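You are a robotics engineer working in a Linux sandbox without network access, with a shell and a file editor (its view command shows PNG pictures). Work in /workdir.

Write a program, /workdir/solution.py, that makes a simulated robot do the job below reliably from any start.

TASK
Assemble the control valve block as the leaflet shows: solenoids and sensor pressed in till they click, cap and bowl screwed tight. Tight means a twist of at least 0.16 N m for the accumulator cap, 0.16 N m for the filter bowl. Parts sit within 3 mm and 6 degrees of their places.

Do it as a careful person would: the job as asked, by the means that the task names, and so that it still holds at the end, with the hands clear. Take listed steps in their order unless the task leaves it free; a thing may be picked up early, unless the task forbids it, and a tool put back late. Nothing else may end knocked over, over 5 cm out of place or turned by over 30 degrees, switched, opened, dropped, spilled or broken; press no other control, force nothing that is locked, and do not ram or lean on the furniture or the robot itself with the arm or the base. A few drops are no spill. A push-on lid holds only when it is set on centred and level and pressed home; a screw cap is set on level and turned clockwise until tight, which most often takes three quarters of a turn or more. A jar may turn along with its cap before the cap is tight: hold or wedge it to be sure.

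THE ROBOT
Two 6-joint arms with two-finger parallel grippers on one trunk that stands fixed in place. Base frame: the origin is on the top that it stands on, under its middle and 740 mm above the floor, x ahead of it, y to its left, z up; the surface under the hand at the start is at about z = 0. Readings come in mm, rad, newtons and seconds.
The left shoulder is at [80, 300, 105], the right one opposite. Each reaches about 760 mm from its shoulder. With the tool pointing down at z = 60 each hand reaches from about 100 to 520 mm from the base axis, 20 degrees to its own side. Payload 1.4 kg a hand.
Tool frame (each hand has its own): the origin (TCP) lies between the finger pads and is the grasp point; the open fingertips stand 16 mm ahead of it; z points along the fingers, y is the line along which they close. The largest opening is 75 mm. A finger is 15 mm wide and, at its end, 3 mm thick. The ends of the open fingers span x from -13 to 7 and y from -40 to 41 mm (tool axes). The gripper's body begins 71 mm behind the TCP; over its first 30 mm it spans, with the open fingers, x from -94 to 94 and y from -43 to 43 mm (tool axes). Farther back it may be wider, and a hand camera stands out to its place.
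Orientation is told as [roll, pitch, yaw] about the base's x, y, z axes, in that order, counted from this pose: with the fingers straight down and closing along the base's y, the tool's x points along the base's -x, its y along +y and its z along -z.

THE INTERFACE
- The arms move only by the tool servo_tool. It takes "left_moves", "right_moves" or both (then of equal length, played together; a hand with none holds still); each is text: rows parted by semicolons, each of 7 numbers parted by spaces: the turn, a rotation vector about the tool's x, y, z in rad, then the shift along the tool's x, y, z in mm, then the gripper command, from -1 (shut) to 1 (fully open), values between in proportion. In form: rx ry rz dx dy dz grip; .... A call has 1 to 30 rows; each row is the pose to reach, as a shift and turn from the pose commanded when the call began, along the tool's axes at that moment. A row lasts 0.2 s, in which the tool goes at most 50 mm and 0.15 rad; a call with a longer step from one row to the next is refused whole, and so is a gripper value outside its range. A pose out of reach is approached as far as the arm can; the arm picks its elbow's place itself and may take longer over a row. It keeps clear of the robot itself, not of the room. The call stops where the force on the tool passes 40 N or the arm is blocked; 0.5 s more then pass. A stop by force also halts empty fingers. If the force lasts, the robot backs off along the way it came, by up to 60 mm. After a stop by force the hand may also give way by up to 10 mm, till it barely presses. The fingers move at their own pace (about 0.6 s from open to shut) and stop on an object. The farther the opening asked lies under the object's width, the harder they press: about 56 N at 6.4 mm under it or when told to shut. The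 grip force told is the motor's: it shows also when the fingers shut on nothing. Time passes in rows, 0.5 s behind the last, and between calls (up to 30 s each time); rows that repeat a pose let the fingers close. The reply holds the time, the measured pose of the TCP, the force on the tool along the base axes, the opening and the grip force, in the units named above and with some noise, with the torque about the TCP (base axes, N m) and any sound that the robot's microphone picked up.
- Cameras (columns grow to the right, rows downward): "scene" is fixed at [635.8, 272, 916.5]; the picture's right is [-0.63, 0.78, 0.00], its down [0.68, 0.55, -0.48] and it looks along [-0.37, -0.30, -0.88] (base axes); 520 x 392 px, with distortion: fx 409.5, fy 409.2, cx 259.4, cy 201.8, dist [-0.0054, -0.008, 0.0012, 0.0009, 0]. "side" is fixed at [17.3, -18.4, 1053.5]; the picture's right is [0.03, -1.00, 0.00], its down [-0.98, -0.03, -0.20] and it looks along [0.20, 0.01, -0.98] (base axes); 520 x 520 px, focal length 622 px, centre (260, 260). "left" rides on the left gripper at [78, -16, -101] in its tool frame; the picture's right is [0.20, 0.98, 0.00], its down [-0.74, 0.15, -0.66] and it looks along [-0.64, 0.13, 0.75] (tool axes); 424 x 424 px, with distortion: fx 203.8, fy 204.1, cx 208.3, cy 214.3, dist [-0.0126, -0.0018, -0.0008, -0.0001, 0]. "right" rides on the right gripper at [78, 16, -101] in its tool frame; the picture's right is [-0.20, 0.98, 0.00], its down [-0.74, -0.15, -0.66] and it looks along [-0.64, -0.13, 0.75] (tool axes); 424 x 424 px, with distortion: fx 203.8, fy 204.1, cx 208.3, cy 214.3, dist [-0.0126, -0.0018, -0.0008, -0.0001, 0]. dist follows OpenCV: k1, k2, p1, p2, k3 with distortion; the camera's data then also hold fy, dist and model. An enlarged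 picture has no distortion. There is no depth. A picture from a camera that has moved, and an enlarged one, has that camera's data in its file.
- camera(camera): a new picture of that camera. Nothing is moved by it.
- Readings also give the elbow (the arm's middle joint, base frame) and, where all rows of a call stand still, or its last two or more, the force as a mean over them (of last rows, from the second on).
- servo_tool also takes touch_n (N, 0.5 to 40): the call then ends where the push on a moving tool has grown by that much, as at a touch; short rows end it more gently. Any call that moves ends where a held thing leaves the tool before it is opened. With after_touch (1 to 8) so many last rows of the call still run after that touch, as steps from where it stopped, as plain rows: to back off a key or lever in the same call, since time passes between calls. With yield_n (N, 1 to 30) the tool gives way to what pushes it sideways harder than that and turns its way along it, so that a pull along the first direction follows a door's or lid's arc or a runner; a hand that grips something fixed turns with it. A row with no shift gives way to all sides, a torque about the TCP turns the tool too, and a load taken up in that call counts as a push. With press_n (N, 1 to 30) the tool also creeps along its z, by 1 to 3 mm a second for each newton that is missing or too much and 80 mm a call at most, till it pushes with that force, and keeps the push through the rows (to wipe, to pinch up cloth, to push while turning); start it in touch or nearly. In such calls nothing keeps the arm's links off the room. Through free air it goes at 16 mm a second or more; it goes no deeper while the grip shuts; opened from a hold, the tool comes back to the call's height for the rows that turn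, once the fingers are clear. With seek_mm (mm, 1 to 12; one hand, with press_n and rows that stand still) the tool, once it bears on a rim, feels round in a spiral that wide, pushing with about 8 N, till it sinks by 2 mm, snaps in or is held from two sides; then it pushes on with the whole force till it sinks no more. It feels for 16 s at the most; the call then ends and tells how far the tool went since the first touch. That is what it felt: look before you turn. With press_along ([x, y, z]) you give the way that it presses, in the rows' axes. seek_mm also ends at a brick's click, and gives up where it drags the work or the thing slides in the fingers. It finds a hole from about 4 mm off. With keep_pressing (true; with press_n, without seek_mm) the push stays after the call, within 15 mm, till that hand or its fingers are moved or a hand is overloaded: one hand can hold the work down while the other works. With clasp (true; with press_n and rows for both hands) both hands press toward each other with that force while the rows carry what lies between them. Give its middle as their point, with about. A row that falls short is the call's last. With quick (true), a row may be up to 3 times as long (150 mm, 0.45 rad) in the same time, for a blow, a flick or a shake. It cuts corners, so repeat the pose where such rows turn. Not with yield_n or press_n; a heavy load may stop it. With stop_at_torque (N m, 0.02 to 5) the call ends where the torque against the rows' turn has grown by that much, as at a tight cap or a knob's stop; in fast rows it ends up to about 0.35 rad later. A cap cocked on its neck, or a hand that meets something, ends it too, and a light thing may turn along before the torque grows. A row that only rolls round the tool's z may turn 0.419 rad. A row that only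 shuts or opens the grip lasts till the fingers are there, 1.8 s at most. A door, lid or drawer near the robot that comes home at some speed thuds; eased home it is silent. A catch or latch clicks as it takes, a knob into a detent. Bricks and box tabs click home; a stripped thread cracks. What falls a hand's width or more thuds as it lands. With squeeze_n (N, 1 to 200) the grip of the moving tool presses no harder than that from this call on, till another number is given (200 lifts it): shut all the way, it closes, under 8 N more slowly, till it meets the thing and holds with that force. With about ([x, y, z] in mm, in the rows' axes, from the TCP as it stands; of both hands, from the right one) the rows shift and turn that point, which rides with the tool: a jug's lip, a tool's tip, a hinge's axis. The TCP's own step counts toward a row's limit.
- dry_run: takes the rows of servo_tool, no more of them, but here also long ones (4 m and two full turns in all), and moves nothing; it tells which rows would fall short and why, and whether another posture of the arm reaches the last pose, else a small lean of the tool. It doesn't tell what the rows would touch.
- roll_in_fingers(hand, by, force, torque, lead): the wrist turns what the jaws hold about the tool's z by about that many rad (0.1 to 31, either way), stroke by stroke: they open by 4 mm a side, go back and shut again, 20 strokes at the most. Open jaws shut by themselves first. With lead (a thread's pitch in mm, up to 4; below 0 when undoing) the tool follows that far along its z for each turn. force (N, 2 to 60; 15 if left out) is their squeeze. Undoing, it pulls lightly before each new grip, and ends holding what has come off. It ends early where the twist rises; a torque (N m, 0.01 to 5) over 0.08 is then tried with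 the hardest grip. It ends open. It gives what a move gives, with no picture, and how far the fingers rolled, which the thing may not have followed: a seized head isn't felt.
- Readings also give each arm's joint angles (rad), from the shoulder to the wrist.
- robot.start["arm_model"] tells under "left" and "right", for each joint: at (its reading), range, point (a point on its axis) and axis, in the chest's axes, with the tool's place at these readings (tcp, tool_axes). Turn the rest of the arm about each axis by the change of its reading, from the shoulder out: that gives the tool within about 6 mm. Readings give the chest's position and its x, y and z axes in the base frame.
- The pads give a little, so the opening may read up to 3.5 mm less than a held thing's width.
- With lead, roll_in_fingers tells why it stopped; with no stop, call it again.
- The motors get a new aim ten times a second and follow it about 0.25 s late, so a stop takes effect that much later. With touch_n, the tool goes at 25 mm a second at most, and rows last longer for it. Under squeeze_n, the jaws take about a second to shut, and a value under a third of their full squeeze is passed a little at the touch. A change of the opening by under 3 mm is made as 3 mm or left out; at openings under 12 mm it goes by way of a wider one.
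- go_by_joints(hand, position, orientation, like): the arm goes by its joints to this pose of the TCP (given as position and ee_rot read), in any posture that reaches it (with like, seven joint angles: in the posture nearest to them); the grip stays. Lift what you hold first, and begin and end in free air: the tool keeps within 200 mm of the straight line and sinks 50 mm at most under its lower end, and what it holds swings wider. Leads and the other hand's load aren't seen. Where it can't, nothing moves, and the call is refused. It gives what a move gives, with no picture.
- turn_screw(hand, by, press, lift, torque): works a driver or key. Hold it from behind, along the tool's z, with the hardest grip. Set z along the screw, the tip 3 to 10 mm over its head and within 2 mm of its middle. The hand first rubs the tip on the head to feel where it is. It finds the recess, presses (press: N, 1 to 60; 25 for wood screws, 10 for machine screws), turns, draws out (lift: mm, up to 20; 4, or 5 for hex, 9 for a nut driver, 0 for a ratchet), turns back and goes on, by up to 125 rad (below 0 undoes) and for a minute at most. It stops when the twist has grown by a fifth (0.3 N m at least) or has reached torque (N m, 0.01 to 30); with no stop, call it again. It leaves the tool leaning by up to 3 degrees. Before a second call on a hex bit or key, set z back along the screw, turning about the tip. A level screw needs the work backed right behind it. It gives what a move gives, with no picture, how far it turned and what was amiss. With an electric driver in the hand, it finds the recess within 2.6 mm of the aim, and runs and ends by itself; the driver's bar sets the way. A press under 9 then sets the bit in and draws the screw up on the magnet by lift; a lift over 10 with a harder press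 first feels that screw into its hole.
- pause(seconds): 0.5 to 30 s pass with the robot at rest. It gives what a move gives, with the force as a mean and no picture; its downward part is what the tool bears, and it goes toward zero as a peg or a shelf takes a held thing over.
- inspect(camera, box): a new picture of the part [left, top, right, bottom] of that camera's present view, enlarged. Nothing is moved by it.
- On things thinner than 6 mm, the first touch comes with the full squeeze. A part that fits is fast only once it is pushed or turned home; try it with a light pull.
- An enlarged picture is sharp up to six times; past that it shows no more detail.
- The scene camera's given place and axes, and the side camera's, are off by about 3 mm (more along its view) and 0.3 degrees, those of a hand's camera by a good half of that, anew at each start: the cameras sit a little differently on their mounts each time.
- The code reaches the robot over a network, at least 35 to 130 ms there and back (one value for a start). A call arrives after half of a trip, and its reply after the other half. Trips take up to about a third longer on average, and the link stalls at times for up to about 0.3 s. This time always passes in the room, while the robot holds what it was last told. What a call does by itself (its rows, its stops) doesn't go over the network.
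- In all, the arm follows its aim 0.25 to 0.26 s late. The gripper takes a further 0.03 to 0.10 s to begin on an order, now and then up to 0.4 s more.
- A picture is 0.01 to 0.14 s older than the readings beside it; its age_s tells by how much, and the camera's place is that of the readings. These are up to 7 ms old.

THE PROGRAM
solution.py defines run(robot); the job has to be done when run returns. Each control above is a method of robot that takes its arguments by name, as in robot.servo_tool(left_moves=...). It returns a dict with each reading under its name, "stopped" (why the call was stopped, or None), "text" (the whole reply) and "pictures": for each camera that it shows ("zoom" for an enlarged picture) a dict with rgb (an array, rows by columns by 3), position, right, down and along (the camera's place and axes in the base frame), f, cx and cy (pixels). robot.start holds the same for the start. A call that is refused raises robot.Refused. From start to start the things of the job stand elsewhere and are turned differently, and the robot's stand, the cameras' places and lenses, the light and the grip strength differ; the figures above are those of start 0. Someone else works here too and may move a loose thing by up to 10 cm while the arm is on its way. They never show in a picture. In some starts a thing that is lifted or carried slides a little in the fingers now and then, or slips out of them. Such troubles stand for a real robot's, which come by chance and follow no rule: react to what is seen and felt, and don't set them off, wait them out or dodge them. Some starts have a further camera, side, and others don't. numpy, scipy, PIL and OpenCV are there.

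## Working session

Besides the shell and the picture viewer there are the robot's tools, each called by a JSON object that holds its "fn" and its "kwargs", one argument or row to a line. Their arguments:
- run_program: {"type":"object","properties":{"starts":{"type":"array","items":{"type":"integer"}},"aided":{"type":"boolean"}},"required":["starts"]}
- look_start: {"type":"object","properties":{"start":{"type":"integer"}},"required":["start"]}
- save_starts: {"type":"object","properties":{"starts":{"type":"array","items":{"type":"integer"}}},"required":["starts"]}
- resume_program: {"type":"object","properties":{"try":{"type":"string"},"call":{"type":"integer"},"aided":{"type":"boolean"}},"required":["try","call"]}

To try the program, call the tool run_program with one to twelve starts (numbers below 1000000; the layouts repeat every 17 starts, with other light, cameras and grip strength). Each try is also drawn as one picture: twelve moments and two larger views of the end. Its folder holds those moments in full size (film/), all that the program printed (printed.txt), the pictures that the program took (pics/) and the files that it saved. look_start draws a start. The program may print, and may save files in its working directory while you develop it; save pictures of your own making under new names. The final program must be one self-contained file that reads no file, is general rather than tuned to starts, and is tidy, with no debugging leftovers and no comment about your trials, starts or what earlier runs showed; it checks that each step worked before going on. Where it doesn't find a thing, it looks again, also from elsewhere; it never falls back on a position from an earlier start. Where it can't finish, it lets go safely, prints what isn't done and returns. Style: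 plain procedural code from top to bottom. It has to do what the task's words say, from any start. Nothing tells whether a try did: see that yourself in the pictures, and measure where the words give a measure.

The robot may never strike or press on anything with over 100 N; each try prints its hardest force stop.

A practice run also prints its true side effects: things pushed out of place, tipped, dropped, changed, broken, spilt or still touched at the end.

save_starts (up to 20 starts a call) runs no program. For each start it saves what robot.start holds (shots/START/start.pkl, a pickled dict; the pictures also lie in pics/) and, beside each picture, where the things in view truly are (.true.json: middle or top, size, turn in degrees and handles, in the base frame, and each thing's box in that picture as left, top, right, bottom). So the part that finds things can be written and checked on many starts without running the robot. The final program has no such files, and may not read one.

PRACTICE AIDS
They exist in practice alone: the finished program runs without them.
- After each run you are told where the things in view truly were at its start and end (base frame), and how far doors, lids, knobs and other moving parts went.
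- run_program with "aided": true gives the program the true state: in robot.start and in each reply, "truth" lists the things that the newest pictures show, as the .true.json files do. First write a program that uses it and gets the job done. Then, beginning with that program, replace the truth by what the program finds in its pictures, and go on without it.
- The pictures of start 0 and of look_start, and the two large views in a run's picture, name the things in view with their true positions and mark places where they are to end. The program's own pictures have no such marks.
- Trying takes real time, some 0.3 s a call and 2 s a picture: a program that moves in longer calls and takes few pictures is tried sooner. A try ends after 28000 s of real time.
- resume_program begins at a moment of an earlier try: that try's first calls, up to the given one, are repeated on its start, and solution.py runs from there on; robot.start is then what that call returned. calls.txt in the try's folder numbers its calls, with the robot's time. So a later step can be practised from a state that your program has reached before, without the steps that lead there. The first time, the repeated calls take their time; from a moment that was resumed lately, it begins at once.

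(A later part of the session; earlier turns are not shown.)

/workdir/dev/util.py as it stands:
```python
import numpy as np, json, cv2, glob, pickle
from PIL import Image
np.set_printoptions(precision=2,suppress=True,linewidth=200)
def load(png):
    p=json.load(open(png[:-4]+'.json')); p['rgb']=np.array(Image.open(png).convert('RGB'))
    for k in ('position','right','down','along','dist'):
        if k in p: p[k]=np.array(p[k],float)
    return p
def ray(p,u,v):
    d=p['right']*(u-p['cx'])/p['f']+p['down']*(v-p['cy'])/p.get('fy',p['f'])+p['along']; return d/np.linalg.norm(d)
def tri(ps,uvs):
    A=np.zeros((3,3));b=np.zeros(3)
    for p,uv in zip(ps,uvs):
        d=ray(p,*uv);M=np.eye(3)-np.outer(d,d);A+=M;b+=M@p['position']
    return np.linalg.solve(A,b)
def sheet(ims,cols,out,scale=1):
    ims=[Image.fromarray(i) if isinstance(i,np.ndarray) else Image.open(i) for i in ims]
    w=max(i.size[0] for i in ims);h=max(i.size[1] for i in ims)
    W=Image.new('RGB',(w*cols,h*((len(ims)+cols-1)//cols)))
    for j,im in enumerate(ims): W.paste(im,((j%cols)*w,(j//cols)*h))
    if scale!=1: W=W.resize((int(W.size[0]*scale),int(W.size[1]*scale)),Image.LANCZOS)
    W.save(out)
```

```bash
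cd /workdir; cat src/e_find.py
```

```text
# ---------------------------------------------------------------- looking round

LOOK_HEIGHT = 135.0


def look_pose(hand, heading, radius, yaw=0.0, lean=-0.1):
    tip = arm_base(hand) * [1, 1, 0] + [radius * np.cos(heading), radius * np.sin(heading), LOOK_HEIGHT]
    return within_reach(hand, stance(hand, tip, yaw, lean))


def go_to(hand, T, width=0.0):
    take_turn(hand)
    travel(hand, T, width)


def look_from(hand, T):
    go_to(hand, T)
    return snap(hand)


def find_block():
    """Sweep the table until the block's rings show. Gives the views taken."""
    views = []
    for radius in (290, 200, 370):
        for hand in HANDS:
            for heading in (-0.7, -1.15, -0.2, 0.4):
                views.append(look_from(hand, look_pose(hand, heading * SIDE[hand], radius)))
                T, merit = search_rings(views[-1], np.arange(170, 480, 5.0), np.arange(-450, 450, 5.0),
                                        np.arange(-0.3, 0.31, 0.06))
                S.estimate[:3] = T[0, 3], T[1, 3], np.arctan2(T[1, 0], T[0, 0])
                if merit > 0.45 and sight_block(views[-1]) is not None:
                    return views
    raise Trouble('the block was not found')


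def table_grid(step, centre=None, reach=None):
    """The x and y of a grid over the work area, or over the part of it round a point."""
    xs, ys = np.arange(40, S.estimate[0] + 280, step), S.estimate[1] + np.arange(-470, 470, step)
    if centre is None:
        return xs, ys
    return xs[np.abs(xs - centre[0]) < reach], ys[np.abs(ys - centre[1]) < reach]


def imagined_view(hand, T):
    view = SimpleNamespace(**vars(S.arms[hand].plain))
    view.pose = T @ view.mount
    return view


def share_in_view(hand, T, points, skip):
    """The share of these points that neither the block nor a part hides from the camera at this tool pose."""
    eye = imagined_view(hand, T).pose[:3, 3]
    return np.mean(~behind_block(points + UP, eye) & ~behind_parts(points, eye, skip))


def pose_to_see(hand, point, yaw, lean):
    """The tool pose at looking height from which a point shows well clear of the fingers."""
    T = stance(hand, point, yaw, lean)
    eye, ray = imagined_view(hand, T).pose[:3, 3], T[:3, :3] @ [-0.28, 0, 0.96]
    way = (eye[2] + LOOK_HEIGHT - 2 * point[2]) / -ray[2]
    return shifted(T, point - way * ray - eye)


def best_look(points, skip=None):
    """The hand and its pose that show these points best."""
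    best, most, middle, cylinders = None, -np.inf, points.mean(0), posts()
    for hand in HANDS:
        for lean in (0.3, 0.05, -0.2, 0.55, 0.8):
            for yaw in (0, 0.5, -0.5, 1, -1, 1.5, -1.5):
                T = pose_to_see(hand, middle, yaw, lean)
                merit = 20 * share_in_view(hand, T, points, skip) - abs(yaw) - 4 * abs(lean - 0.3)
                merit -= np.linalg.norm(middle - arm_base(hand)) / 100
                if merit > most and reach_margin(hand, T) > 0.02 and hand_gap(hand, T, 0, cylinders) > 15:
                    best, most = (hand, T), merit
    return best


def covering_looks(xs, ys, planned=()):
    """Looks, as (hand, pose), that show every place of this grid from about two sides."""
    points = surface_grid(xs, ys).reshape(-1, 3) + 8 * UP
    cylinders, choices = posts(), []
    for hand in HANDS:
        for heading in np.arange(-1.25, 1.3, 0.25):
            for radius, yaw in ((175, 0), (175, 1.3), (175, -1.3), (260, 0), (350, 0), (440, 0)):
                T = look_pose(hand, heading, radius, yaw)
                if T is not None and T[0, 3] < S.estimate[0] + 150 and hand_gap(hand, T, 0, cylinders) > 20:
                    choices.append((hand, T))
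    views = [imagined_view(*look) for look in list(planned) + choices]
    gains = np.minimum([worth(view, points) * ~behind_parts(points, view.pose[:3, 3], None) for view in views], 0.4)
    seen, looks = gains[:len(planned)].sum(0), list(planned)
    while True:
        added = (np.sqrt(np.minimum(seen + gains[len(planned):], 0.7)) - np.sqrt(np.minimum(seen, 0.7))).sum(1)
        if added.max() < 0.003 * len(points) + 0.8:
            break
        looks.append(choices[added.argmax()])
        seen = seen + gains[len(planned) + added.argmax()]
    return sorted(looks, key=lambda look: (look[0] != S.working, look[0], joint_angles(*look)[0]))


def take_looks(looks):
    views = []
    for hand, T in looks:
        views.append(look_from(hand, T))
        sight_block(views[-1])
    for view in views:
        view.pose = camera_pose(view, S.estimate)
    return [view for view in views if len(table_pixels(view)) > 60]


def survey():
    """Find the block, calibrate both arms on it, and find the parts and what else stands about."""
    for hand in HANDS:
        S.arms[hand].grip = 0.0
        rise(hand, 40)
        S.arms[hand].plain = snap(hand)
    find_block()
    planned = []
    for hand in HANDS:
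        out = (block_pose()[:3, 3] - arm_base(hand))[:2]
        planned += [(hand, look_pose(hand, np.arctan2(out[1], out[0]), min(np.linalg.norm(out), 450), yaw, lean))
                    for yaw, lean in ((0, 0.1), (-0.8, 0.37), (0.8, 0.2), (0, 0.65))]
    for y in (60, -60):
        planned.append(best_look(carry(block_pose(), segment((BLOCK_FACE[1] + 8, y - 50, -44),
                                                             (BLOCK_FACE[1] + 8, y + 50, -44), 9)[0])))
    views = take_looks(covering_looks(*table_grid(25), list(filter(None, planned))))
    S.leaflet = find_leaflet(views)
    for kind, T, merit in spot_parts(views, list(PROFILES) + ['solenoid'] * 3, *table_grid(3)):
        note('   spotted', kind, T[:3, 3], '%.2f' % merit)
        S.parts.append(SimpleNamespace(kind=kind, pose=T if merit > 0.18 else None, last=T[:3, 3], fitted=False))
    S.holders = find_holders(views)


# ---------------------------------------------------------------- making sure of a part

FINE = [3, 2, 1.6, 1.5, 1.2, 1.2]


def close_up(hand, kind, T):
    return snap(hand, middle_of(kind, T), 1.4 * np.hypot(HEIGHT[kind], 2 * RADIUS[kind]))


def best_fit(view, mask, outline, starts, spread):
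    """The best of the fits from these starts; the first one is favoured."""
    fits = [fit_outline([(view, mask)], outline, T, spread, FINE) for T in starts]
    return max(fits, key=lambda fit: fit.matched * fit.share * (1.2 if fit is fits[0] else 1))


def measure(hand, kind, T, skip):
    """The pose of a part that is about at T, from an enlarged picture; None if no such part shows there.

    A poor fit is tried again with the part tilted, the other way round, nearer and farther.
    """
    close, middle = close_up(hand, kind, T), middle_of(kind, T)
    mask, ray = clear_mask(close, skip), unit(middle - close.pose[:3, 3])
    outline = part_outline(kind, RACK_DEPTH * (kind in BORES and T[2, 2] > 0.7))
    if abs(T[2, 2]) > 0.7:
        starts = [shifted(T, way * unit(ray * [1, 1, 0])) for way in (0, 3, -3)]
        fit = best_fit(close, mask, outline, starts, spread_of([3, 3, 2], [0.004, 0.004, 1e-4]))
        turns = [0.2 * axis for axis in circle((0, 0, 0), 1, 8)[0]]
    else:
        starts = [turned_about(shifted(T, way * T[:3, 2]), middle, angle * UP)
                  for way in (0, 3, -3) for angle in (0, 0.1, -0.1, 0.2, -0.2)]
        fit = best_fit(close, mask, outline, starts, spread_of([3, 3, 2], [0.01, 0.01, 0.1]))
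        turns = [np.pi * UP] + [angle * np.cross(UP, T[:3, 2]) for angle in (0.15, -0.15, 0.3, -0.3)]
    note('measure', kind, 'moved', middle_of(kind, fit.pose) - middle, 'at', middle_of(kind, fit.pose), fit.pose[:3, 2], 'share %.2f' % fit.share, fit.matched)
    if fit.share < 0.8:
        spread = spread_of(3, 0.1)
        other = best_fit(close, mask, outline, [turned_about(T, middle, vector) for vector in turns], spread)
        starts = [shifted(each.pose, way * ray) for each in (other, fit) for way in (0, 7, -7, 14, -14)]
        other = best_fit(close, mask, outline, starts, spread)
        note('   other', middle_of(kind, other.pose), other.pose[:3, 2], 'share %.2f' % other.share, other.matched)
        fit = other if other.share > fit.share + 0.1 else fit
    return fit.pose if fit.share > 0.55 and fit.matched > 30 else None


def best_shift(view, part, reach):
    """The best likeness of a part within some reach of its pose, and the pose that has it."""
    near = np.arange(-reach, reach + 0.1, 1.5)
    shifts = grid_of(near, near)
    merit = likeness_map([view], part.kind, middle_of(part.kind, part.pose) + shifts, part.pose[:3, 2], part)
    shift = shifts[np.unravel_index(merit.argmax(), merit.shape)] * (merit.max() > 0.05)
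    note('shift', part.kind, 'merit %.2f' % merit.max(), shift)
    return merit.max(), shifted(part.pose, shift)


def examine(hand, part, reach):
    """A new view, and the pose of a loose part within some reach of where it was; None if it is not there."""
    whole = snap(hand)
    sight_block(whole)
    return whole, measure(hand, part.kind, best_shift(whole, part, reach)[1], part)


def notice_moves(hand, view, target):
    """Look for loose parts that somebody has put near the target."""
    def firmness(part):
        return 0 if part.pose is None else 1 + (best_shift(view, part, 3)[0] > 0.15), np.linalg.norm(part.last - spot)

    grid = grid_of(*table_grid(3, target.last, 100))
    others = [part for part in S.parts if not part.fitted and (part is not target or part.pose is None)]
    for kind in sorted({part.kind for part in others}) if grid.size else ():
        merit = likeness_map([view], kind, grid + HEIGHT[kind] / 2 * UP, UP)
        spot = grid[np.unravel_index(merit.argmax(), merit.shape)]
        if merit.max() > 0.25: note('   stray?', kind, spot, '%.2f' % merit.max())
        T = measure(hand, kind, pose(spot), None) if merit.max() > 0.25 else None
        if T is not None and looks_like(view, kind, T, None):
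            place_at(min([part for part in others if part.kind == kind], key=firmness), T)


def place_at(part, T):
    """Keep a part's new pose, or None for not known, and the last place at which it was thought to be."""
    part.pose = T
    part.last = part.last if T is None else middle_of(part.kind, T)


def look_at(part):
    """Go and look at a loose part and its surroundings. Its pose is None afterwards if it is not there."""
    look = best_look(part_hull(part.kind, part.pose), part)
    if look is None:
        part.pose = None
        return
    go_to(*look)
    view, T = examine(look[0], part, 12)
    place_at(part, T if T is not None and looks_like(view, part.kind, T, part) else None)
    notice_moves(look[0], view, part)


def locate(part):
    """Make sure where a loose part is. If it has gone, search round that place first, then all over the table."""
    if part.pose is not None:
        look_at(part)
    centre, tried = part.last, []
    for reach, step, guesses in ((135, 20, 4), (240, 25, 4), (2000, 25, 8)):
        if part.pose is None:
            views = take_looks(covering_looks(*table_grid(step, centre, reach)))
            note('search', part.kind, centre, reach, len(views))
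            for T in islice(likely_poses(views, part.kind, *table_grid(3, centre, reach), tried), guesses):
                place_at(part, T)
                look_at(part)
                if part.pose is not None:
                    break
    if part.pose is None:
        part.last = centre
        raise Trouble('the %s was not found' % part.kind)
```

```bash
cd /workdir; cat src/f_work.py; cat dev/shim.py dev/e12.py dev/mk.sh
```

```text
# ---------------------------------------------------------------- taking a part

def check_hold(hand, view):
    """Measure how the part lies in the fingers; it may have slid or swung."""
    arm, here = S.arms[hand], hand_pose(hand)
    outline, T = part_outline(arm.held.kind), here @ arm.hold
    spread = spread_of(1.5, 0.02)
    starts = [raised(T, -slid) for slid in (0, 3, 6, 9, -3)]
    fit = best_fit(view, view.free, outline, starts, spread)
    if fit.share < 0.7:
        starts = [turned_about(shifted(each, aside * here[:3, 0]), carry(here, TIP / 2), angle * here[:3, 1])
                  for each in starts for aside in (0, 3, -3) for angle in (0, 0.1, -0.1, 0.2, -0.2, 0.3, -0.3)]
        other = best_fit(view, view.free, outline, starts, spread)
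        fit = other if other.share > fit.share + 0.08 else fit
    note('hold', 'change', difference(fit.pose, T)[:3] @ here[:3, :3], difference(fit.pose, T)[3:] @ here[:3, :3] * 57, 'share %.2f' % fit.share, fit.matched, 'w', arm.width)
    if fit.share > 0.5:
        arm.hold = inverse(here) @ fit.pose


def take(hand, part, pick):
    """Take a part at this pose, corrected by what the camera shows on the way down, and lift it."""
    arm, kind, planned = S.arms[hand], part.kind, part.pose
    above, width = top_of(part) - carry(pick, TIP)[2], width_in(kind, by_ends(inverse(pick) @ planned))

    def in_view(T):
        return share_in_view(hand, hand_pose(hand), part_hull(kind, T), part) > 0.7

    def grasp():
        T = turned_about(pick, planned[:3, 3], swing(planned[:3, 2], part.pose[:3, 2]))
        return shifted(T, part.pose[:3, 3] - planned[:3, 3])

    go_to(hand, over_pick(hand, part, pick), width + OPENING)
    if in_view(part.pose):
        place_at(part, examine(hand, part, 6)[1])
    if part.pose is None:
        raise Trouble('the %s is not where it was' % kind)
    if reach_margin(hand, grasp()) < -0.03 or hand_gap(hand, grasp(), arm.width, posts(skip=part)) < -1:
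        raise Trouble('the %s needs another grasp' % kind)
    settle(hand, raised(grasp(), above + 8), 1.5)
    move(hand, raised(grasp(), 3))
    T = examine(hand, part, 3)[1] if in_view(part.pose) else None
    part.pose = part.pose if T is None else T
    settle(hand, raised(grasp(), 1), 0.8)
    set_grip(hand, 0)
    note('width', arm.width)
    if not -4.5 < arm.width - width < 1.5:
        set_grip(hand, width + OPENING)
        raise Trouble('the fingers missed the %s' % kind)
    arm.held, arm.hold, part.pose = part, inverse(hand_pose(hand)) @ part.pose, None
    rise(hand, 40)
    if in_view(hand_pose(hand) @ arm.hold):
        check_hold(hand, close_up(hand, kind, hand_pose(hand) @ arm.hold))


def lower(hand, start, depth):
    """Lower the tool from a pose by so much, or till it is held up. Gives how far it has come."""
    aim, aside = max(0.0, start[2, 3] - hand_pose(hand)[2, 3]), np.zeros(3)
    while True:
        way = hand_pose(hand)[:3, 3] - start[:3, 3]
        note('   lower', way, 'lag %.1f' % (aim + way[2]), S.arms[hand].force)
        if -way[2] > depth - 1 or aim + way[2] > 6:
            return -way[2]
        aim += np.clip(depth + way[2], 2, 4)
        aside = np.clip(aside - 0.3 * way * [1, 1, 0], -1.5, 1.5)
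        move(hand, shifted(start, aside - aim * UP), 3)


def let_go(hand, T, opening=8.0):
    """Ease off, open the fingers and draw them up off the part, which is then at T."""
    arm = S.arms[hand]
    move(hand, hand_pose(hand))
    part, arm.held = arm.held, None
    place_at(part, T)
    set_grip(hand, width_in(part.kind, by_ends(arm.hold)) + opening)
    rise(hand, top_of(part) + 18 - carry(hand_pose(hand), TIP)[2])


def set_down(hand, quarters=0, *first):
    """Set the held part on the table, so many quarter turns from upright if that can be done."""
    arm, part = S.arms[hand], S.arms[hand].held

    def choose(first):
        arm.held = None
        found = next(chain(*[landings(hand, part, arm.hold, turns, first) for turns in (quarters, 0, 1, 2)]), None)
        arm.held = part
        if found is None:
            raise Trouble('there is no place for the %s' % part.kind)
        return found

    way, landing = choose(first)
    S.tried_spots.append(way[0])
    travel(hand, raised(landing, 30))
    check_hold(hand, close_up(hand, part.kind, hand_pose(hand) @ arm.hold))
    same, landing = choose([way])
    if same[0] is not way[0]:
        travel(hand, raised(landing, 30))
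    settle(hand, raised(landing, 12), 1.5)
    lower(hand, raised(landing, 12), 22)
    note('set down', (hand_pose(hand) @ arm.hold)[:3, 3], (hand_pose(hand) @ arm.hold)[:3, 2])
    let_go(hand, at_rest(part.kind, hand_pose(hand) @ arm.hold), OPENING)


# ---------------------------------------------------------------- putting it in

def seat_of(kind, place):
    """A part's place on the block, with heights over the block's face.

    Those of its foot: at the first rim, safely inside, when let go, and home. sunk is how much of it is hidden then.
    """
    first, inside, free, home, sunk = {
        'piston': (10, 5, -5, -12, 23), 'cap': (22, 9, 2, 0, 0), 'cartridge': (10, 5, 1, 0, 11),
        'bowl': (45, 9, 2, 0, 0), 'sensor': (0, -3, -7, -12, 12), 'solenoid': (16, -1.5, -4, -6, 6),
    }.get(kind, (0, -22, -33, -40, 38))
    return SimpleNamespace(kind=kind, place=np.array([*place, 0.0]), first=first, inside=inside, free=free, home=home,
                           sunk=sunk, part=None)


def seated(seat, level):
    return block_pose() @ pose(seat.place + level * UP)


def posts_round(seat):
    """What stands in the way round a seat."""
    cylinders = posts(skip=seat.part)
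    return cylinders[np.linalg.norm(cylinders[:, :2] - seated(seat, 0)[:2, 3], axis=1) > 3]


def pose_for(hand, block, foot):
    """The tool pose, yawed as it is now, that stands the held part upright with its foot at a point of the block."""
    here = hand_pose(hand)
    T = here @ S.arms[hand].hold
    here = turned_about(here, T[:3, 3], swing(T[:3, 2], block[:3, 2]))
    return shifted(here, carry(block, foot) - T[:3, 3])


def regard(hand, seat):
    """Look at the held part and its seat together. Gives the block's pose as seen from here."""
    arm = S.arms[hand]
    kind, T = arm.held.kind, hand_pose(hand) @ arm.hold
    whole = snap(hand)
    mouth = carry(block_pose(), seat.place + seat.first * UP)
    close = snap(hand, (carry(T, 0.8 * HEIGHT[kind] * UP) + mouth) / 2, HEIGHT[kind] + 45)
    block = sight_block(whole, [close], [SimpleNamespace(kind=kind, pose=T)])
    check_hold(hand, close)
    note('regard', None if block is None else difference(block, block_pose()) * [1, 1, 1, 57, 57, 57])
    return block_pose() if block is None else block


def feel_round(hand):
    """Circle the tool a little while what it holds bears on a rim."""
    aim, angles = S.arms[hand].aim, np.arange(1, 27) * np.pi / 4
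    spiral = [shifted(aim, min(1.5 + a / 6, 4) * about_z(a)[:, 0]) for a in angles]
    send(hand, spiral + [aim, aim], pushing=True)


def insert(hand, seat):
    """Bring the held part into its seat. Gives the height of its foot."""
    arm = S.arms[hand]
    part, arm.held = arm.held, None
    lean = np.arctan2(-arm.hold[0, 2], -arm.hold[2, 2])
    T = best_place(hand, part, seat, carry(inverse(arm.hold), TIP)[2], lean)[1]
    arm.held = part
    if T is None:
        raise Trouble('the %s cannot be put in as it is held' % part.kind)
    travel(hand, raised(T, seat.first - seat.home + 20))
    block, top = regard(hand, seat), seat.first + 4
    for aside in [np.zeros(3)] * 2 + list(circle((0, 0, 0), 1.5, 4)[0]):
        settle(hand, pose_for(hand, block, seat.place + (top + 1) * UP), 1.0)
        block = regard(hand, seat)
        start = pose_for(hand, block, seat.place + aside + top * UP)
        settle(hand, start)
        level = top - lower(hand, start, top - seat.free)
        if level >= seat.inside:
            note('level %.1f' % level, 'FEEL')
            feel_round(hand)
            level = top - lower(hand, start, top - seat.free)
        note('level %.1f' % level, 'STALL' if level >= seat.inside else '')
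        if level < seat.inside:
            return level
        move(hand, start)
    raise Trouble('the %s does not go in' % part.kind)


def seated_level(hand, seat):
    """How high the foot of a part stands in its seat; None if it is not seen upright there."""
    whole, close = snap(hand), close_up(hand, seat.kind, seated(seat, seat.home + 4))
    block = sight_block(whole, [close])
    block = block_pose() if block is None else block
    starts = [block @ pose(seat.place + z * UP) for z in np.arange(seat.home, max(seat.inside, seat.home + 11), 2.5)]
    fit = best_fit(close, clear_mask(close, seat.part), part_outline(seat.kind, seat.sunk), starts,
                   spread_of([1, 1, 2], [0.02, 0.02, 1e-4]))
    T = inverse(block) @ fit.pose
    note('seat', seat.kind, T[:3, 3] - seat.place - seat.home * UP, T[:2, 2] * 57, 'share %.2f' % fit.share, fit.matched)
    if fit.share < 0.45 or tilt_of(T) > 0.08 or np.hypot(*(T[:3, 3] - seat.place)[:2]) > 2.5:
        return None
    seat.part.pose, seat.part.fitted = seated(seat, T[2, 3]), True
    return T[2, 3]


def checked_level(hand, seat):
    level = seated_level(hand, seat)
    if level is None:
        raise Trouble('the %s does not sit in its place' % seat.kind)
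    return level


def look_again(seat):
    """After a trouble: the level of the part if it is in its seat after all, or else None."""
    part, points = seat.part, part_hull(seat.kind, seated(seat, seat.home))
    if np.linalg.norm((part.last - points.mean(0))[:2]) > 40:
        return None
    look = best_look(points[points[:, 2] > BLOCK_TOP + NECK_TOP], part)
    if look is None:
        raise Trouble('the place of the %s cannot be seen' % seat.kind)
    go_to(*look)
    level = seated_level(look[0], seat)
    if level is None:
        part.pose, part.fitted = None, False
    return level


def press_top(seat, level, force):
    """Press on a part in its seat with the shut fingers. Gives the hand."""
    tip = carry(seated(seat, level), HEIGHT[seat.kind] * UP)
    ways = [(*best_yaw(hand, tip, lean, 0, (-8, 20), posts_round(seat)), hand) for hand in HANDS for lean in (0.1, 0.3)]
    _, T, hand = max(ways, key=lambda way: way[0] - np.linalg.norm(tip - arm_base(way[2])) / 50)
    if T is None:
        raise Trouble('there is no room to press the %s' % seat.kind)
    go_to(hand, raised(T, 20))
    sight_block(snap(hand))
    T = shifted(T, carry(seated(seat, level), HEIGHT[seat.kind] * UP) - tip)
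    settle(hand, raised(T, 6), 0.8)
    lower(hand, raised(T, 6), 6 + level - seat.home)
    push_down(hand, force)
    rise(hand, 35)
    return hand


# ---------------------------------------------------------------- screwing

PITCH = 1.5
TIGHT = 0.45        # N m; well over what is asked, since the joints' friction shows in the reading


def plan_strokes(seat, tip):
    """The hand, its lean and the yaws from which and to which it can turn a part about the upright."""
    cylinders, best = posts_round(seat), (0, None)
    for lean in (0.0, 0.15, 0.3):
        for hand in sorted(HANDS, key=lambda h: np.linalg.norm(tip - arm_base(h))):
            first = None
            for yaw in np.arange(1.6, -1.61, -0.1):
                good = merit_of(hand, stance(hand, tip, yaw, lean), WIDTH[seat.kind] + 12, (0, 8), cylinders) > 6
                first = None if not good else yaw if first is None else first
                if good and first - yaw > best[0] + 0.3 * (best[1] is not None and best[1][:2] != (hand, lean)):
                    best = (first - yaw, (hand, lean, first, yaw))
    if best[0] < 0.6:
        raise Trouble('there is no room to turn the %s' % seat.kind)
    return best[1]


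def stroke(hand, tip, lean, first, last):
    """Turn what the fingers hold clockwise, bearing lightly on it. Gives the twist at the end."""
    arm, yaw = S.arms[hand], first
    while yaw > last and arm.torque[2] < TIGHT:
        yaw -= 0.3 if arm.torque[2] < 0.11 else 0.04
        yaw = max(yaw, last)
        T = stance(hand, tip - (2.5 + PITCH * (first - yaw) / (2 * np.pi)) * UP, yaw, lean)
        reply = follow(hand, [T], 10)
        note('   turn %.2f' % yaw, difference(T, hand_pose(hand))[[0, 1, 2, 5]] * [1, 1, 1, 1000], arm.torque[2], arm.force, arm.width)
        if reply['stopped']:
            raise Trouble('the turn was stopped')
    twist = arm.torque[2]
    move(hand, hand_pose(hand))
    return twist


def screw_tight(seat, level):
    """Screw a cap or bowl down, stroke by stroke, till it is both tight and home."""
    height, width = GRASPS[seat.kind][0] + 1, WIDTH[seat.kind]
    hand, lean, first, last = plan_strokes(seat, carry(seated(seat, 0), height * UP))
    note('screw', hand, lean, first, last)
    over = raised(stance(hand, carry(seated(seat, level), height * UP), first, lean), HEIGHT[seat.kind] - height)
    go_to(hand, within_reach(hand, raised(over, 18)), width + 12)
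    settle(hand, within_reach(hand, raised(over, 6)), 1.5)
    for _ in range(int(36 / (first - last)) + 1):
        tip = carry(seated(seat, level), height * UP)
        follow(hand, arc(hand, hand_pose(hand), stance(hand, tip, first, lean)), 14)
        settle(hand, stance(hand, tip, first, lean), 1.0)
        set_grip(hand, 0)
        twist = stroke(hand, tip, lean, first, last) if abs(S.arms[hand].width - width) < 4 else 0.0
        set_grip(hand, width + 12)
        level = checked_level(hand, seat)
        if twist >= TIGHT and level < seat.home + 3:
            rise(hand, HEIGHT[seat.kind] - height + 18)
            return
    raise Trouble('the %s does not get tight' % seat.kind)


# ---------------------------------------------------------------- the job

STEPS = [('piston', ACCUMULATOR), ('cap', ACCUMULATOR), ('cartridge', FILTER), ('bowl', FILTER),
         ('sensor', SENSOR_PORT), *BORES.items(), *[('solenoid', place) for place in BORES.values()]]
SCREWED, PRESSED = ('cap', 'bowl'), ('sensor', 'solenoid')
LIGHT, FIRM, HARD = 10.0, 23.0, 31.0        # N


def fetch(seat):
    """Get a part for this seat into a hand that can put it in, by way of the table if need be. Gives the hand."""
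    part = min([part for part in S.parts if part.kind == seat.kind and not part.fitted],
               key=lambda part: (part.pose is not None, np.linalg.norm(part.last - seated(seat, 0)[:3, 3])))
    seat.part = part
    for _ in range(4):
        locate(part)
        hand, pick, *landing = plan_fetch(part, seat)
        note('=====', seat.kind, hand, joint_angles(hand, pick), landing)
        take(hand, part, pick)
        if not landing:
            return hand
        set_down(hand, *landing)
    raise Trouble('the %s does not stay upright' % seat.kind)


def is_home(seat, level):
    return level <= seat.home + 2.5 and (S.clicked or seat.kind not in PRESSED)


def fit_part(seat):
    """Do what is still missing at a seat, and check it."""
    level = None if seat.part is None else look_again(seat)
    if level is None:
        hand = fetch(seat)
        S.clicked = False
        level = insert(hand, seat)
        if seat.kind in PRESSED:
            push_down(hand, FIRM)
        let_go(hand, seated(seat, level if seat.kind in SCREWED else seat.home))
        level = checked_level(hand, seat)
    if seat.kind in SCREWED:
        screw_tight(seat, level)
    elif not is_home(seat, level):
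        hand = press_top(seat, level, HARD if seat.kind in PRESSED else LIGHT)
        if not is_home(seat, checked_level(hand, seat)):
            raise Trouble('the %s does not go home' % seat.kind)


def get_clear():
    """After a step has failed: ease off, draw the hand up, and set down what it holds."""
    hand = S.working
    arm = S.arms[hand]
    ease_off(hand)
    if arm.held is None and arm.grip < arm.width - 5:
        set_grip(hand, min(arm.width + 12, 75))
    lowest = carry(hand_pose(hand), TIP)[2] - (0 if arm.held is None else 45)
    rise(hand, np.clip(125 - lowest, 5, 90))
    if arm.held is not None:
        set_down(hand)


def put_down_here():
    """The last resort for what the hand still holds: lower it till it rests on something, and let go."""
    hand = S.working
    arm, here = S.arms[hand], hand_pose(hand)
    if arm.held is not None:
        lower(hand, here, part_hull(arm.held.kind, here @ arm.hold)[:, 2].min() + 5)
        let_go(hand, hand_pose(hand) @ arm.hold, OPENING)


def worked(action, *arguments):
    checkpoint()
    try:
        action(*arguments)
        return True
    except Exception as trouble:
        print('Trouble:', trouble)
        note('TROUBLE', trouble, '' if isinstance(trouble, Trouble) else _tb.format_exc())
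        return False


def attempt(action, *arguments, tries):
    """Try an action so many times, getting clear after each trouble. Gives whether it worked."""
    for _ in range(tries):
        if worked(action, *arguments):
            return True
        if not any(worked(remedy) for remedy in [get_clear] * 3 + [put_down_here] * 2):
            break
    return False


def run(robot):
    begin(robot)
    seats = [seat_of(kind, place) for kind, place in STEPS]
    if attempt(survey, tries=2):
        note('block', S.estimate[:3], len(S.holders))
        while seats and attempt(fit_part, seats[0], tries=8):
            seats.pop(0)
    attempt(park, S.working, tries=2)
    print('Not done: ' + ', '.join(seat.kind for seat in seats) if seats else 'All parts are fitted.')

# ---------------- dev recorder (not part of the final program) ----------------
import pickle as _pk, time as _tm, traceback as _tb
_LOG = open('notes.txt', 'w')
np.set_printoptions(precision=2, suppress=True, linewidth=250)
def note(*a): print(S.robot.n, *a, file=_LOG, flush=True)
def checkpoint():
    d = {k: v for k, v in vars(S).items() if k != 'robot'}
    _pk.dump(d, open('state_%d.pkl' % S.robot.n, 'wb'))
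class _Rec:
    def __init__(s, robot):
        s._r = robot; s.start = robot.start; s.Refused = robot.Refused; s.log = []; s.n = 0
        s._add('start', {}, robot.start, 0)
    def _add(s, name, kw, r, dt):
        d = {k: v for k, v in r.items() if k != 'pictures'}
        d['cams'] = {c: {k: v for k, v in p.items() if k != 'rgb'} for c, p in dict(r.get('pictures') or {}).items()} if name in ('start', 'camera', 'inspect') else {}
        s.log.append((s.n, name, kw, d, dt))
    def __getattr__(s, name):
        f = getattr(s._r, name)
        def g(**kw):
            t = _tm.time(); s.n += 1
            r = f(**kw)
            s._add(name, kw, r, _tm.time() - t)
            return r
        return g
_run = run
def run(robot):
    rec = _Rec(robot)
    try:
        _run(rec)
    except Exception:
        print(_tb.format_exc())
    finally:
        _pk.dump(rec.log, open('log.pkl', 'wb'))

# practice harness: lets parts fall on purpose, to test the recovery on real falls
_rng = np.random.default_rng()
_due, _done = {}, set()
_send, _take2, _check_hold = send, take, check_hold
def take(hand, part, pick):
    _due.clear()
    if id(part) not in _done and _rng.random() < _CHANCE:
        _done.add(id(part)); _due[id(part)] = int(_rng.choice([1, 2, 3, 5, 6, 7, 8, 9, 10, 12]))
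    _take2(hand, part, pick)
def send(hand, aims, pushing=False):
    arm = S.arms[hand]
    if arm.held is not None and id(arm.held) in _due:
        k = _due[id(arm.held)]
        if k >= len(aims):
            _due[id(arm.held)] -= len(aims)
        elif carry(arm.read, TIP)[2] < 200 and np.linalg.norm(aims[-1][:3, 3] - arm.aim[:3, 3]) > 25:
            del _due[id(arm.held)]
            aims = (list(aims) + [aims[-1]] * 3)[:k + 3]
            rows = rows_for(hand, aims)[hand + '_moves'].split('; ')
            rows = rows[:k] + [r.rsplit(' ', 1)[0] + ' %.4f' % grip_value(arm.width + 14) for r in rows[k:]]
            take_readings(S.robot.servo_tool(**{hand + '_moves': '; '.join(rows)}))
            arm.aim = aims[-1]
            note('DROP', arm.held.kind, 'from about', aims[min(k + 1, len(aims) - 1)][:3, 3])
            _send(hand, [arm.aim] * 3)
            return _send(hand, [arm.aim] * 3)
        else:
            del _due[id(arm.held)]
    return _send(hand, aims, pushing)
_CHANCE = 0.6
def screw_tight(seat, level): pass
def run(robot):
    begin(robot)
    seats = [seat_of(kind, place) for kind, place in STEPS]
    if attempt(survey, tries=2):
        for seat in seats:
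            if not attempt(fit_part, seat, tries=5):
                note('FAILED', seat.kind, seat.part.last, None if seat.part.pose is None else seat.part.pose[:3, 2])
                print('FAILED', seat.kind)
                if S.arms[S.working].held is not None: break
                seat.part.fitted = True
    attempt(park, S.working, tries=2)
_print = print
def print(*a, **k):
    if not (a and a[0] == 'Trouble:'): _print(*a, **k)
#!/bin/bash
cd /workdir; cat src/[a-y]_*.py "$@" dev/shim.py > solution.py; python3 -m py_compile solution.py
```

```bash
cd /workdir/dev; cat t42.py; echo ------; cat t43.py; echo ------; cat t40.py; echo -----; cat t19.py; echo ----; cat final.py
```

```text
"""refit logged measures: share and least"""
from t40 import *
import re
def replayed(run):
    """yields (n, name, view) with S from the latest checkpoint"""
    d='/workdir/runs/'+run; states=sorted(int(f.split('_')[-1][:-4]) for f in glob.glob(d+'/state_*.pkl'))
    for n,name,kw,r in events(d):
        if n-1 in states: load(run,n-1)
        if n==0: continue
        if name in('camera','inspect'):
            v=make_view(kw['camera'],list(r['pictures'].values())[0]); yield n,name,v
        elif 'left_position' in r: take_readings(r)
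if __name__=='__main__':
  for run in sys.argv[1:]:
    L={}
    for l in open('/workdir/runs/%s/notes.txt'%run):
        m=re.match(r'(\d+) measure (\w+) .* at \[(.*?)\] \[(.*?)\] share ([\d.]+)',l)
        if m: kind=m[2]; L.setdefault(int(m[1]),[]).append((kind,m[3],m[4],float(m[5])))
        m=re.match(r'(\d+) +other \[(.*?)\] \[(.*?)\] share ([\d.]+)',l)
        if m: L[int(m[1])].append((kind,m[2],m[3],float(m[4])))
    for n,name,v in replayed(run):
        if name=='inspect' and n in L and n>50:
            kind,mid,ax,sh=max(L[n],key=lambda e:e[3])
            if sh<0.45: continue
            mid=np.array(mid.split(),float); ax=unit(np.array(ax.split(),float))
            T=pose(mid-ax*HEIGHT[kind]/2,turn(swing(UP,ax)))
            f=best_fit(v,v.free,part_outline(kind,RACK_DEPTH*(kind in BORES and T[2,2]>.7)),[T],spread_of(3,.05))
            print(run,n,kind,mid,ax,'logged %.2f share %.2f least %.2f'%(sh,f.share,f.least),f.matched,flush=True)
------
from t42 import *
ims=[]
for spec in sys.argv[1:]:
    run,n,kind=spec.split(':'); n=int(n)
    l=[x for x in open('/tmp/m1.txt').readlines()+open('/tmp/m2.txt').readlines() if x.startswith('%s %d '%(run,n))][0]
    mid,ax=[np.array(x.split(),float) for x in re.findall(r'\[(.*?)\]',l)]; ax=unit(ax)
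    for k,name,v in replayed(run):
        if k==n: break
    best=None
    for s in (1,-1):
        T=pose(mid-s*ax*HEIGHT[kind]/2,turn(swing(UP,s*ax)))
        f=best_fit(v,v.free,part_outline(kind),[T],spread_of(3,.05)); print(spec,s,'%.2f %.2f'%(f.share,f.least),f.matched)
        pts=carry(f.pose,part_outline(kind)(f.pose,v.pose[:3,3])[0])
        ims.append(cv2.resize(draw(ns,v,pts,scale=1),(400,400)))
sheet(ims,4,'/tmp/a.png',.85)
------
"""t40 run state kind : why can a part not be planned"""
from replay import *
np.set_printoptions(precision=2,suppress=True,linewidth=200)
ns=build(); g=globals(); g.update({k:v for k,v in ns.items() if not k.startswith('__')})
def load(run,n):
    vars(S).clear(); vars(S).update(pickle.load(open('/workdir/runs/%s/state_%s.pkl'%(run,n),'rb'))); S.shunned=[]
if __name__=='__main__':
    load(sys.argv[1],sys.argv[2]); kind=sys.argv[3]
    part=[p for p in S.parts if p.kind==kind][0]; seat=[seat_of(k,p) for k,p in STEPS if k==kind][0]; seat.part=part
    print(middle_of(kind,part.pose),part.pose[:3,2],'holders',len(S.holders), 'near',S.holders[np.linalg.norm(S.holders-middle_of(kind,part.pose),axis=1)<45].round().tolist())
    t=time.time(); P=picks(part); print(len(P),'picks',time.time()-t)
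    for hand,T in P[:12]:
        hold=inverse(T)@part.pose
        print(hand,T[:3,2],'ends',by_ends(hold),'gap %.1f'%hand_gap(hand,T,width_in(kind,by_ends(hold))+14,posts(skip=part)),[len(list(islice(landings(hand,part,hold,q),50))) for q in (0,1)])
    for q in (0,1):
        t=time.time(); r=plan_shift(part,seat,q); print(q,r and r[0],time.time()-t)
-----
"""kinematic dry run of the whole job: t19.py first last move_chance drop_chance seed"""
from replay import *
import copy, builtins
ns=build(globals())
np.set_printoptions(precision=2,suppress=True,linewidth=200)
BASE=pickle.load(open('../runs/019_start18/state_%d.pkl'%sorted(int(f.split('_')[-1][:-4]) for f in glob.glob('../runs/019_start18/state_*.pkl'))[1],'rb'))
def layout(s):
    seen={}
    for f in glob.glob('../shots/%d/pics/*.true.json'%s):
        for t in json.load(open(f))['things']: seen[(t['name'],tuple(t.get('centre',t.get('top',[]))))]=t
    return list(seen.values())
W=SimpleNamespace()
class Rob:
    class Refused(Exception): pass
def setup(s):
    vars(S).clear(); vars(S).update(copy.deepcopy(BASE)); S.robot=Rob; S.parts=[]; S.shunned=[]; S.tried_spots=[]; S.clicked=False
    rel=S.holders-np.r_[S.estimate[:2],0]
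    for t in layout(s):
        if t['name'] in KIND:
            k=KIND[t['name']]; c=np.array(t['centre'],float); T=pose(c-HEIGHT[k]/2*UP)
            if t['tilt']: T=turned_about(T,c,np.array([0,-.23,0]))
            S.parts.append(SimpleNamespace(kind=k,pose=T,last=c,fitted=False,true=T))
        if t['name']=='leaflet':
            yaw=np.radians(t['yaw']+90); S.leaflet=pose(np.r_[t['centre'][:2],0]-about_z(yaw)@[96.5,0,0],about_z(yaw))
    y=[p for p in S.parts if p.kind=='yellow'][0].pose[:2,3]
    S.estimate[:3]=y[0]+49,y[1]-285,0; S.holders=rel+np.r_[S.estimate[:2],0]
    for h,a in S.arms.items():
        a.read=a.aim=tool_pose(h,motor_angles(h,stance(h,(250,480*SIDE[h],150),0,.3))); a.torque=np.zeros(3); a.force=np.zeros(3); a.grip=a.width=0.
    W.rows=0; W.strokes=0; W.said=[]; W.dropping=None
def free_place(part,centre,reach,lying):
    for _ in range(300):
        d=rng.uniform(-1,1,2)
        if np.hypot(*d)>1: continue
        c=np.r_[centre[:2]+d*reach,0]
        T=at_rest(part.kind,pose(c,about_z(rng.uniform(0,7))@about_y(np.pi/2))) if lying else pose(c)
        cyl=posts(skip=part); cyl[1,2]=47; cyl[2:4,2]=30
        if gap(part_hull(part.kind,T)+UP,cyl)>1 and c[0]>20: return T
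    return None
def send(hand,aims,pushing=False):
    arm=S.arms[hand]; W.rows+=len(aims); prev=arm.aim
    for a in aims:
        d=difference(a,prev); prev=a
        if np.linalg.norm(d[:3])>50 or np.linalg.norm(d[3:])>.15: W.said.append('LONG ROW')
        q=joint_angles(hand,a)
        if min((q-JOINT_LOW).min(),(JOINT_HIGH-q).min())<-.045: W.said.append('LIMIT %s %s'%(hand,q))
    arm.read=arm.aim=aims[-1]
    if arm.held is not None:
        arm.held.true=hand_pose(hand)@arm.hold
        if W.dropping and arm.held.true[2,3]>45:
            part,arm.held=arm.held,None; W.dropping=None; part.last=carry(hand_pose(hand),TIP); arm.width=0
            part.true=free_place(part,part.last,130,True); W.said.append('drop %s %s'%(part.kind,middle_of(part.kind,part.true)[:2]))
            raise Trouble('slip')
    else:
        tip=carry(hand_pose(hand),TIP); arm.width=arm.grip
        if arm.grip==0:
            for p in S.parts:
                l=carry(inverse(p.true),tip)
                if np.hypot(*l[:2])<9 and 0<l[2]<HEIGHT[p.kind]-1: arm.width=width_in(p.kind,by_ends(inverse(hand_pose(hand))@p.true))
    return dict(stopped=None,text='')
def robot_allows(hand,way,goals):
    hp=hand_points(hand,round(S.arms[hand].grip)); hp=hp[hp[:,0]<20]
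    for T in goals:
        x,y,z=carry(T,hp).T; r=np.hypot(x,y)
        box=np.linalg.norm(np.maximum([np.abs(x-60)-36,np.abs(np.abs(y)-300)-100,z-50],0),axis=0).min()
        if min(box,r.min()-22,np.hypot(np.maximum(r-47,0),np.maximum(z-47,0)).min())<10: return False
    return True
def looks_like(*a): return True
def snap(*a): return None
def sight_block(*a): return None
def check_hold(*a): pass
def regard(*a): return block_pose()
def push_down(*a): S.clicked=True
def examine(hand,part,reach):
    for p in S.parts:
        if p.kind==part.kind and np.linalg.norm(middle_of(p.kind,p.true)-middle_of(p.kind,part.pose))<reach+3: return None,p.true
    return None,None
def notice_moves(hand,view,target):
    for p in S.parts:
        if not p.fitted and p.true[2,2]>.9 and np.abs(p.true[:2,3]-target.last[:2]).max()<100 and (p is not target or p.pose is None): place_at(p,p.true)
def take_looks(looks):
    for l in looks: go_to(*l)
    return looks
def likely_poses(views,kind,xs,ys,tried):
    for p in S.parts:
        m=middle_of(kind,p.true)
        if p.kind==kind and p.pose is None and xs[0]<m[0]<xs[-1] and ys[0]<m[1]<ys[-1]: yield p.true
def seated_level(hand,seat):
    if np.linalg.norm(seat.part.true[:2,3]-seated(seat,0)[:2,3])>3 or seat.part.true[2,3]<10: return None
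    seat.part.pose=seat.part.true=seated(seat,seat.home); seat.part.fitted=True; return seat.home
_stroke=stroke
def stroke(*a):
    _stroke(*a); W.strokes+=1; return 1.0*(W.strokes%2==0)
_let_go=let_go
def let_go(hand,T,*a):
    S.arms[hand].held.true=T; part=S.arms[hand].held; _let_go(hand,T,*a); part.true=T
def print(*a): W.said.append(' '.join(map(str,a)))
def note(*a):
    if a[0]=='=====' and a[-1]: W.said.append('shift %s %d'%(a[1],a[-1][0]))
if __name__=='__main__':
  a,b,pm,pd,seed=int(sys.argv[1]),int(sys.argv[2]),float(sys.argv[3]),float(sys.argv[4]),int(sys.argv[5])
  for s in range(a,b):
    rng=np.random.default_rng(seed*100+s); setup(s); t0=time.time(); left=0
    for kind,place in STEPS:
        seat=seat_of(kind,place)
        part=min([p for p in S.parts if p.kind==kind and not p.fitted],key=lambda p:np.linalg.norm(p.last-seated(seat,0)[:3,3]))
        if rng.random()<pm:
            T=free_place(part,part.true[:3,3],100,False); part.true=part.true if T is None else T
        W.dropping=rng.random()<pd; n=len(W.said); where=middle_of(kind,part.true)[:2]
        if not attempt(fit_part,seat,tries=2):
            W.said.append('FAILED %s at %s'%(kind,middle_of(kind,seat.part.true))); left+=1
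            pickle.dump((dict(vars(S),robot=None),seat),open('/tmp/fail_%d_%d_%s.pkl'%(seed,s,kind),'wb'))
            for arm in S.arms.values(): arm.held=None
            seat.part.pose=seat.part.true=seated(seat,seat.home); seat.part.fitted=True
    said=[x for i,x in enumerate(W.said) if x not in W.said[max(0,i-1):i] and x!='Trouble: slip']
    builtins.print(s,'left',left,'rows',W.rows,'%.0fs'%(time.time()-t0),' | '.join(said)[:900],flush=True)
----
"""writes the tidy file to the given path and lints it"""
import re,glob,sys,ast,collections
text=''.join(open(f).read() for f in sorted(glob.glob('/workdir/src/[a-y]_*.py')))
lines=[l for l in text.split('\n') if not re.match(r'\s*(note\(|if .*: note\(|checkpoint\(\))',l)]
text='\n'.join(lines); open(sys.argv[1],'w').write(text)
tree=ast.parse(text)
for i,l in enumerate(lines):
    if len(l)>120: print('long',i+1,len(l),l.strip()[:70])
    if l!=l.rstrip(): print('trailing',i+1)
loads=collections.Counter(n.id for n in ast.walk(tree) if isinstance(n,ast.Name) and isinstance(n.ctx,ast.Load))
top=set()
for n in tree.body:
    if isinstance(n,(ast.FunctionDef,ast.ClassDef)): top.add(n.name)
    elif isinstance(n,(ast.Import,ast.ImportFrom)): top|={a.asname or a.name for a in n.names}
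    elif isinstance(n,ast.Assign): top|={m.id for t in n.targets for m in ast.walk(t) if isinstance(m,ast.Name)}
print('unused top:',sorted(t for t in top if not loads[t]))
import builtins
for f in tree.body:
    if isinstance(f,ast.FunctionDef):
        st={n.id for n in ast.walk(f) if isinstance(n,ast.Name) and isinstance(n.ctx,ast.Store)}|{a.arg for n in ast.walk(f) if isinstance(n,ast.arguments) for a in n.args+([n.vararg] if n.vararg else [])}|{n.name for n in ast.walk(f) if isinstance(n,(ast.FunctionDef,ast.ExceptHandler)) and n is not f and n.name}
        ld={n.id for n in ast.walk(f) if isinstance(n,ast.Name) and isinstance(n.ctx,ast.Load)}
        if st-ld-{'_'}: print('unused local',f.name,st-ld-{'_'})
        if ld-st-top-set(dir(builtins)): print('undefined',f.name,ld-st-top-set(dir(builtins)))
        if st&top: print('shadows',f.name,st&top)
attrs_s={n.attr for n in ast.walk(tree) if isinstance(n,ast.Attribute) and isinstance(n.ctx,ast.Store)}|{k.arg for n in ast.walk(tree) if isinstance(n,ast.Call) and getattr(n.func,'id','')=='SimpleNamespace' for k in n.keywords}
attrs_l={n.attr for n in ast.walk(tree) if isinstance(n,ast.Attribute) and isinstance(n.ctx,ast.Load)}
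print('unused attrs',attrs_s-attrs_l, len(lines),'lines')
```

```bash
cd /workdir; cat dev/replay.py dev/ed.py; for r in 1 2 3 5 10 12 13 15; do echo "== $r"; grep "FAILED\|DROP" runs/036_start$r/notes.txt | cut -c1-140; done
```

```text
import sys, os, time
from util import *
SRC=sorted(glob.glob('/workdir/src/[a-y]_*.py'))
def build(ns=None):
    ns = {} if ns is None else ns
    ns.setdefault('note', lambda *a: None); ns.setdefault('checkpoint', lambda *a: None)
    for f in SRC: exec(compile(open(f).read(), f, 'exec'), ns)
    return ns
def events(run):
    """yields (n,name,kw,reply with pictures)"""
    log=pickle.load(open(run+'/log.pkl','rb'))
    fs=sorted(glob.glob(run+'/pics/*.png'), key=lambda f:(int(os.path.basename(f).split('_')[0]),f))
    first={os.path.basename(f)[4:-4]:f for f in fs if os.path.basename(f).startswith('000')}
    rest=[f for f in fs if not os.path.basename(f).startswith('000')]
    k=0
    for n,name,kw,r,dt in log:
        r=dict(r); r['pictures']={}
        for c,p in r['cams'].items():
            p=dict(p)
            if name=='start': f=first.get(c)
            else: f=rest[k]; k+=1
            if f is None: continue
            p['rgb']=np.array(Image.open(f).convert('RGB')); p['file']=f
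            r['pictures'][c]=p
        yield n,name,kw,r
class Dummy:
    def __init__(s,start): s.start=start
def survey_views(ns,run):
    S=ns['S']; views=[]
    for n,name,kw,r in events(run):
        if name=='start':
            ns['begin'](Dummy(r)); truth=r.get('truth')
            views+=[S.arms[h].view for h in ('left','right')]
            for v,h in zip(views,('left','right')): v.file=r['pictures'][h]['file']
        elif name in('camera','inspect'):
            h=kw['camera']
            if h in S.arms:
                p=list(r['pictures'].values())[0]
                v=ns['make_view'](h,p); v.file=p['file']; v.truth=r.get('truth'); views.append(v)
        elif 'left_position' in r: ns['take_readings'](r)
    return views,truth
def draw(ns,v,pts,col=(255,0,255),im=None,scale=2):
    if im is None: im=cv2.resize(np.clip(v.rgb,0,255).astype(np.uint8),None,fx=scale,fy=scale,interpolation=cv2.INTER_CUBIC)
    for u in (ns['project'](v,pts)+.5)*scale-.5:
        if np.all(np.abs(u)<5000): cv2.circle(im,(int(u[0]*16),int(u[1]*16)),12,col,-1,cv2.LINE_AA,4)
    return im
KIND={'accumulator piston':'piston','accumulator cap':'cap','filter cartridge':'cartridge','filter bowl':'bowl','pressure sensor':'sensor','shift solenoid':'solenoid',
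 'green valve spool':'green','red valve spool':'red','blue valve spool':'blue','yellow valve spool':'yellow'}
def true_parts(ns,truth):
    out=[]
    for t in truth:
        if t['name'] in KIND:
            k=KIND[t['name']]; c=np.array(t['centre'],float)
            out.append((k,np.r_[c[:2],4. if k in('red','yellow') else 0.]))
    return out
def calibrate(ns,views):
    S=ns['S']; res=[ns['search_rings'](v,np.arange(200,380,5.),np.arange(-220,320,5.),np.arange(-.1,.11,.1)) for v in views]
    order=np.argsort([-r[1] for r in res]); S.estimate[:2]=res[order[0]][0][:2,3]
    for i in order: views[i].sighted=ns['sight_block'](views[i]) is not None
    for v in views:
        v.pose=ns['camera_pose'](v,S.estimate)
def sub(path, old, new, count=1):
    s=open(path).read()
    assert s.count(old)>=1, (path, old)
    open(path,'w').write(s.replace(old,new) if count==0 else s.replace(old,new,count))
def between(path, a, b, new):
    s=open(path).read(); i=s.index(a); j=s.index(b,i) if b else len(s)
    open(path,'w').write(s[:i]+new+s[j:])
== 1
109 DROP cap from about [269.56 229.19 120.94]
249 FAILED cap [ 281.09 -180.18   12.63] [0.   0.94 0.33]
352 DROP sensor from about [ 233.96 -198.49  124.28]
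817 FAILED sensor [ 464.33 -444.97   10.47] [-0.56 -0.83  0.  ]
875 DROP red from about [277.78 -16.27 143.01]
1250 DROP solenoid from about [ 289.91 -179.09  129.78]
== 2
127 DROP cap from about [433.8   40.87  71.55]
231 DROP bowl from about [333.51 458.33  78.28]
301 DROP sensor from about [161.49  36.42  76.71]
461 DROP blue from about [337.01 198.33 195.32]
592 DROP yellow from about [260.29 336.38 193.99]
836 DROP solenoid from about [267.82 125.62 194.25]
1166 DROP solenoid from about [  72.4  -150.03   83.15]
== 3
64 DROP piston from about [396.23 344.58 119.2 ]
135 FAILED piston [324.23 337.32  12.36] [0.58 0.81 0.01]
152 DROP cap from about [339.32 224.81 122.24]
636 FAILED cap [461.73 237.04  14.  ] [-0. -0.  1.]
756 DROP sensor from about [ 447.29 -114.64   81.7 ]
837 DROP green from about [276.53 231.19 128.62]
910 DROP red from about [257.46 470.75  97.07]
1320 FAILED red [143.32  65.99  28.  ] None
1359 FAILED blue [318.46 399.12   7.96] [-0.89  0.45 -0.  ]
1376 DROP yellow from about [230.18  61.13 128.05]
1416 FAILED yellow [226.57  61.14  11.02] [0.98 0.09 0.2 ]
== 5
66 DROP piston from about [354.93 489.22  80.53]
126 DROP cap from about [209.55 157.11 123.46]
193 DROP cartridge from about [459.35 343.72  79.95]
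522 DROP yellow from about [324.58 231.24 191.1 ]
700 DROP solenoid from about [271.89  77.17 155.57]
847 DROP solenoid from about [ 307.31 -163.13  143.99]
1002 DROP solenoid from about [ 288.43 -288.98  123.59]
== 10
65 DROP piston from about [334.79 -77.55 124.32]
217 DROP cartridge from about [119.78   2.34 118.05]
315 DROP bowl from about [ 335.5  -159.71  164.05]
364 FAILED bowl [ 343.3  -263.83    9.69] [ 0.    1.   -0.06]
381 DROP sensor from about [ 251.89 -370.26  121.33]
846 FAILED sensor [ 459.55 -264.62   10.45] [ 0.02 -1.    0.  ]
907 DROP red from about [287.04 -78.39 142.02]
948 FAILED red [304.98  18.49   4.8 ] [ 0.01  1.   -0.  ]
967 DROP blue from about [ 299.86 -155.86  191.54]
1100 DROP yellow from about [315.52 -15.82 192.36]
1209 DROP solenoid from about [ 202.26 -158.78  124.96]
1454 DROP solenoid from about [ 375.51 -422.01  123.95]
== 12
123 DROP cap from about [322.84 -48.23 134.8 ]
185 FAILED cap [ 271.62 -270.59   13.04] [-0.  1.  0.]
203 DROP cartridge from about [443.18  41.06 131.76]
693 FAILED cartridge [428.42  16.32 106.  ] None
714 DROP bowl from about [414.45   3.55 150.76]
786 DROP sensor from about [ 249.7  -371.83   81.8 ]
853 DROP green from about [322.26 -73.24 171.59]
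990 DROP red from about [288.54  57.76 179.4 ]
1092 DROP blue from about [328.81 118.45 107.71]
1166 DROP yellow from about [319.78 -38.49 201.92]
1379 DROP solenoid from about [ 419.89 -202.31  175.1 ]
1484 DROP solenoid from about [ 239.7  -387.93  152.41]
== 13
112 DROP cap from about [355.62  68.82 131.95]
187 DROP cartridge from about [352.68 -57.23 124.14]
380 DROP sensor from about [185.91 112.64  64.53]
647 FAILED sensor [464.   224.26  10.5 ] [-0.42 -0.91  0.  ]
666 DROP green from about [268.1   23.29 140.35]
690 DROP red from about [306.18  89.25 148.98]
1000 DROP solenoid from about [268.09  23.33 139.85]
== 15
193 DROP bowl from about [450.34 149.25  75.83]
352 DROP red from about [312.1  250.43 135.08]
567 DROP solenoid from about [206.88  98.34  74.34]
724 DROP solenoid from about [282.43  35.9  128.05]
836 DROP solenoid from about [ 460.33 -219.36   75.81]
```

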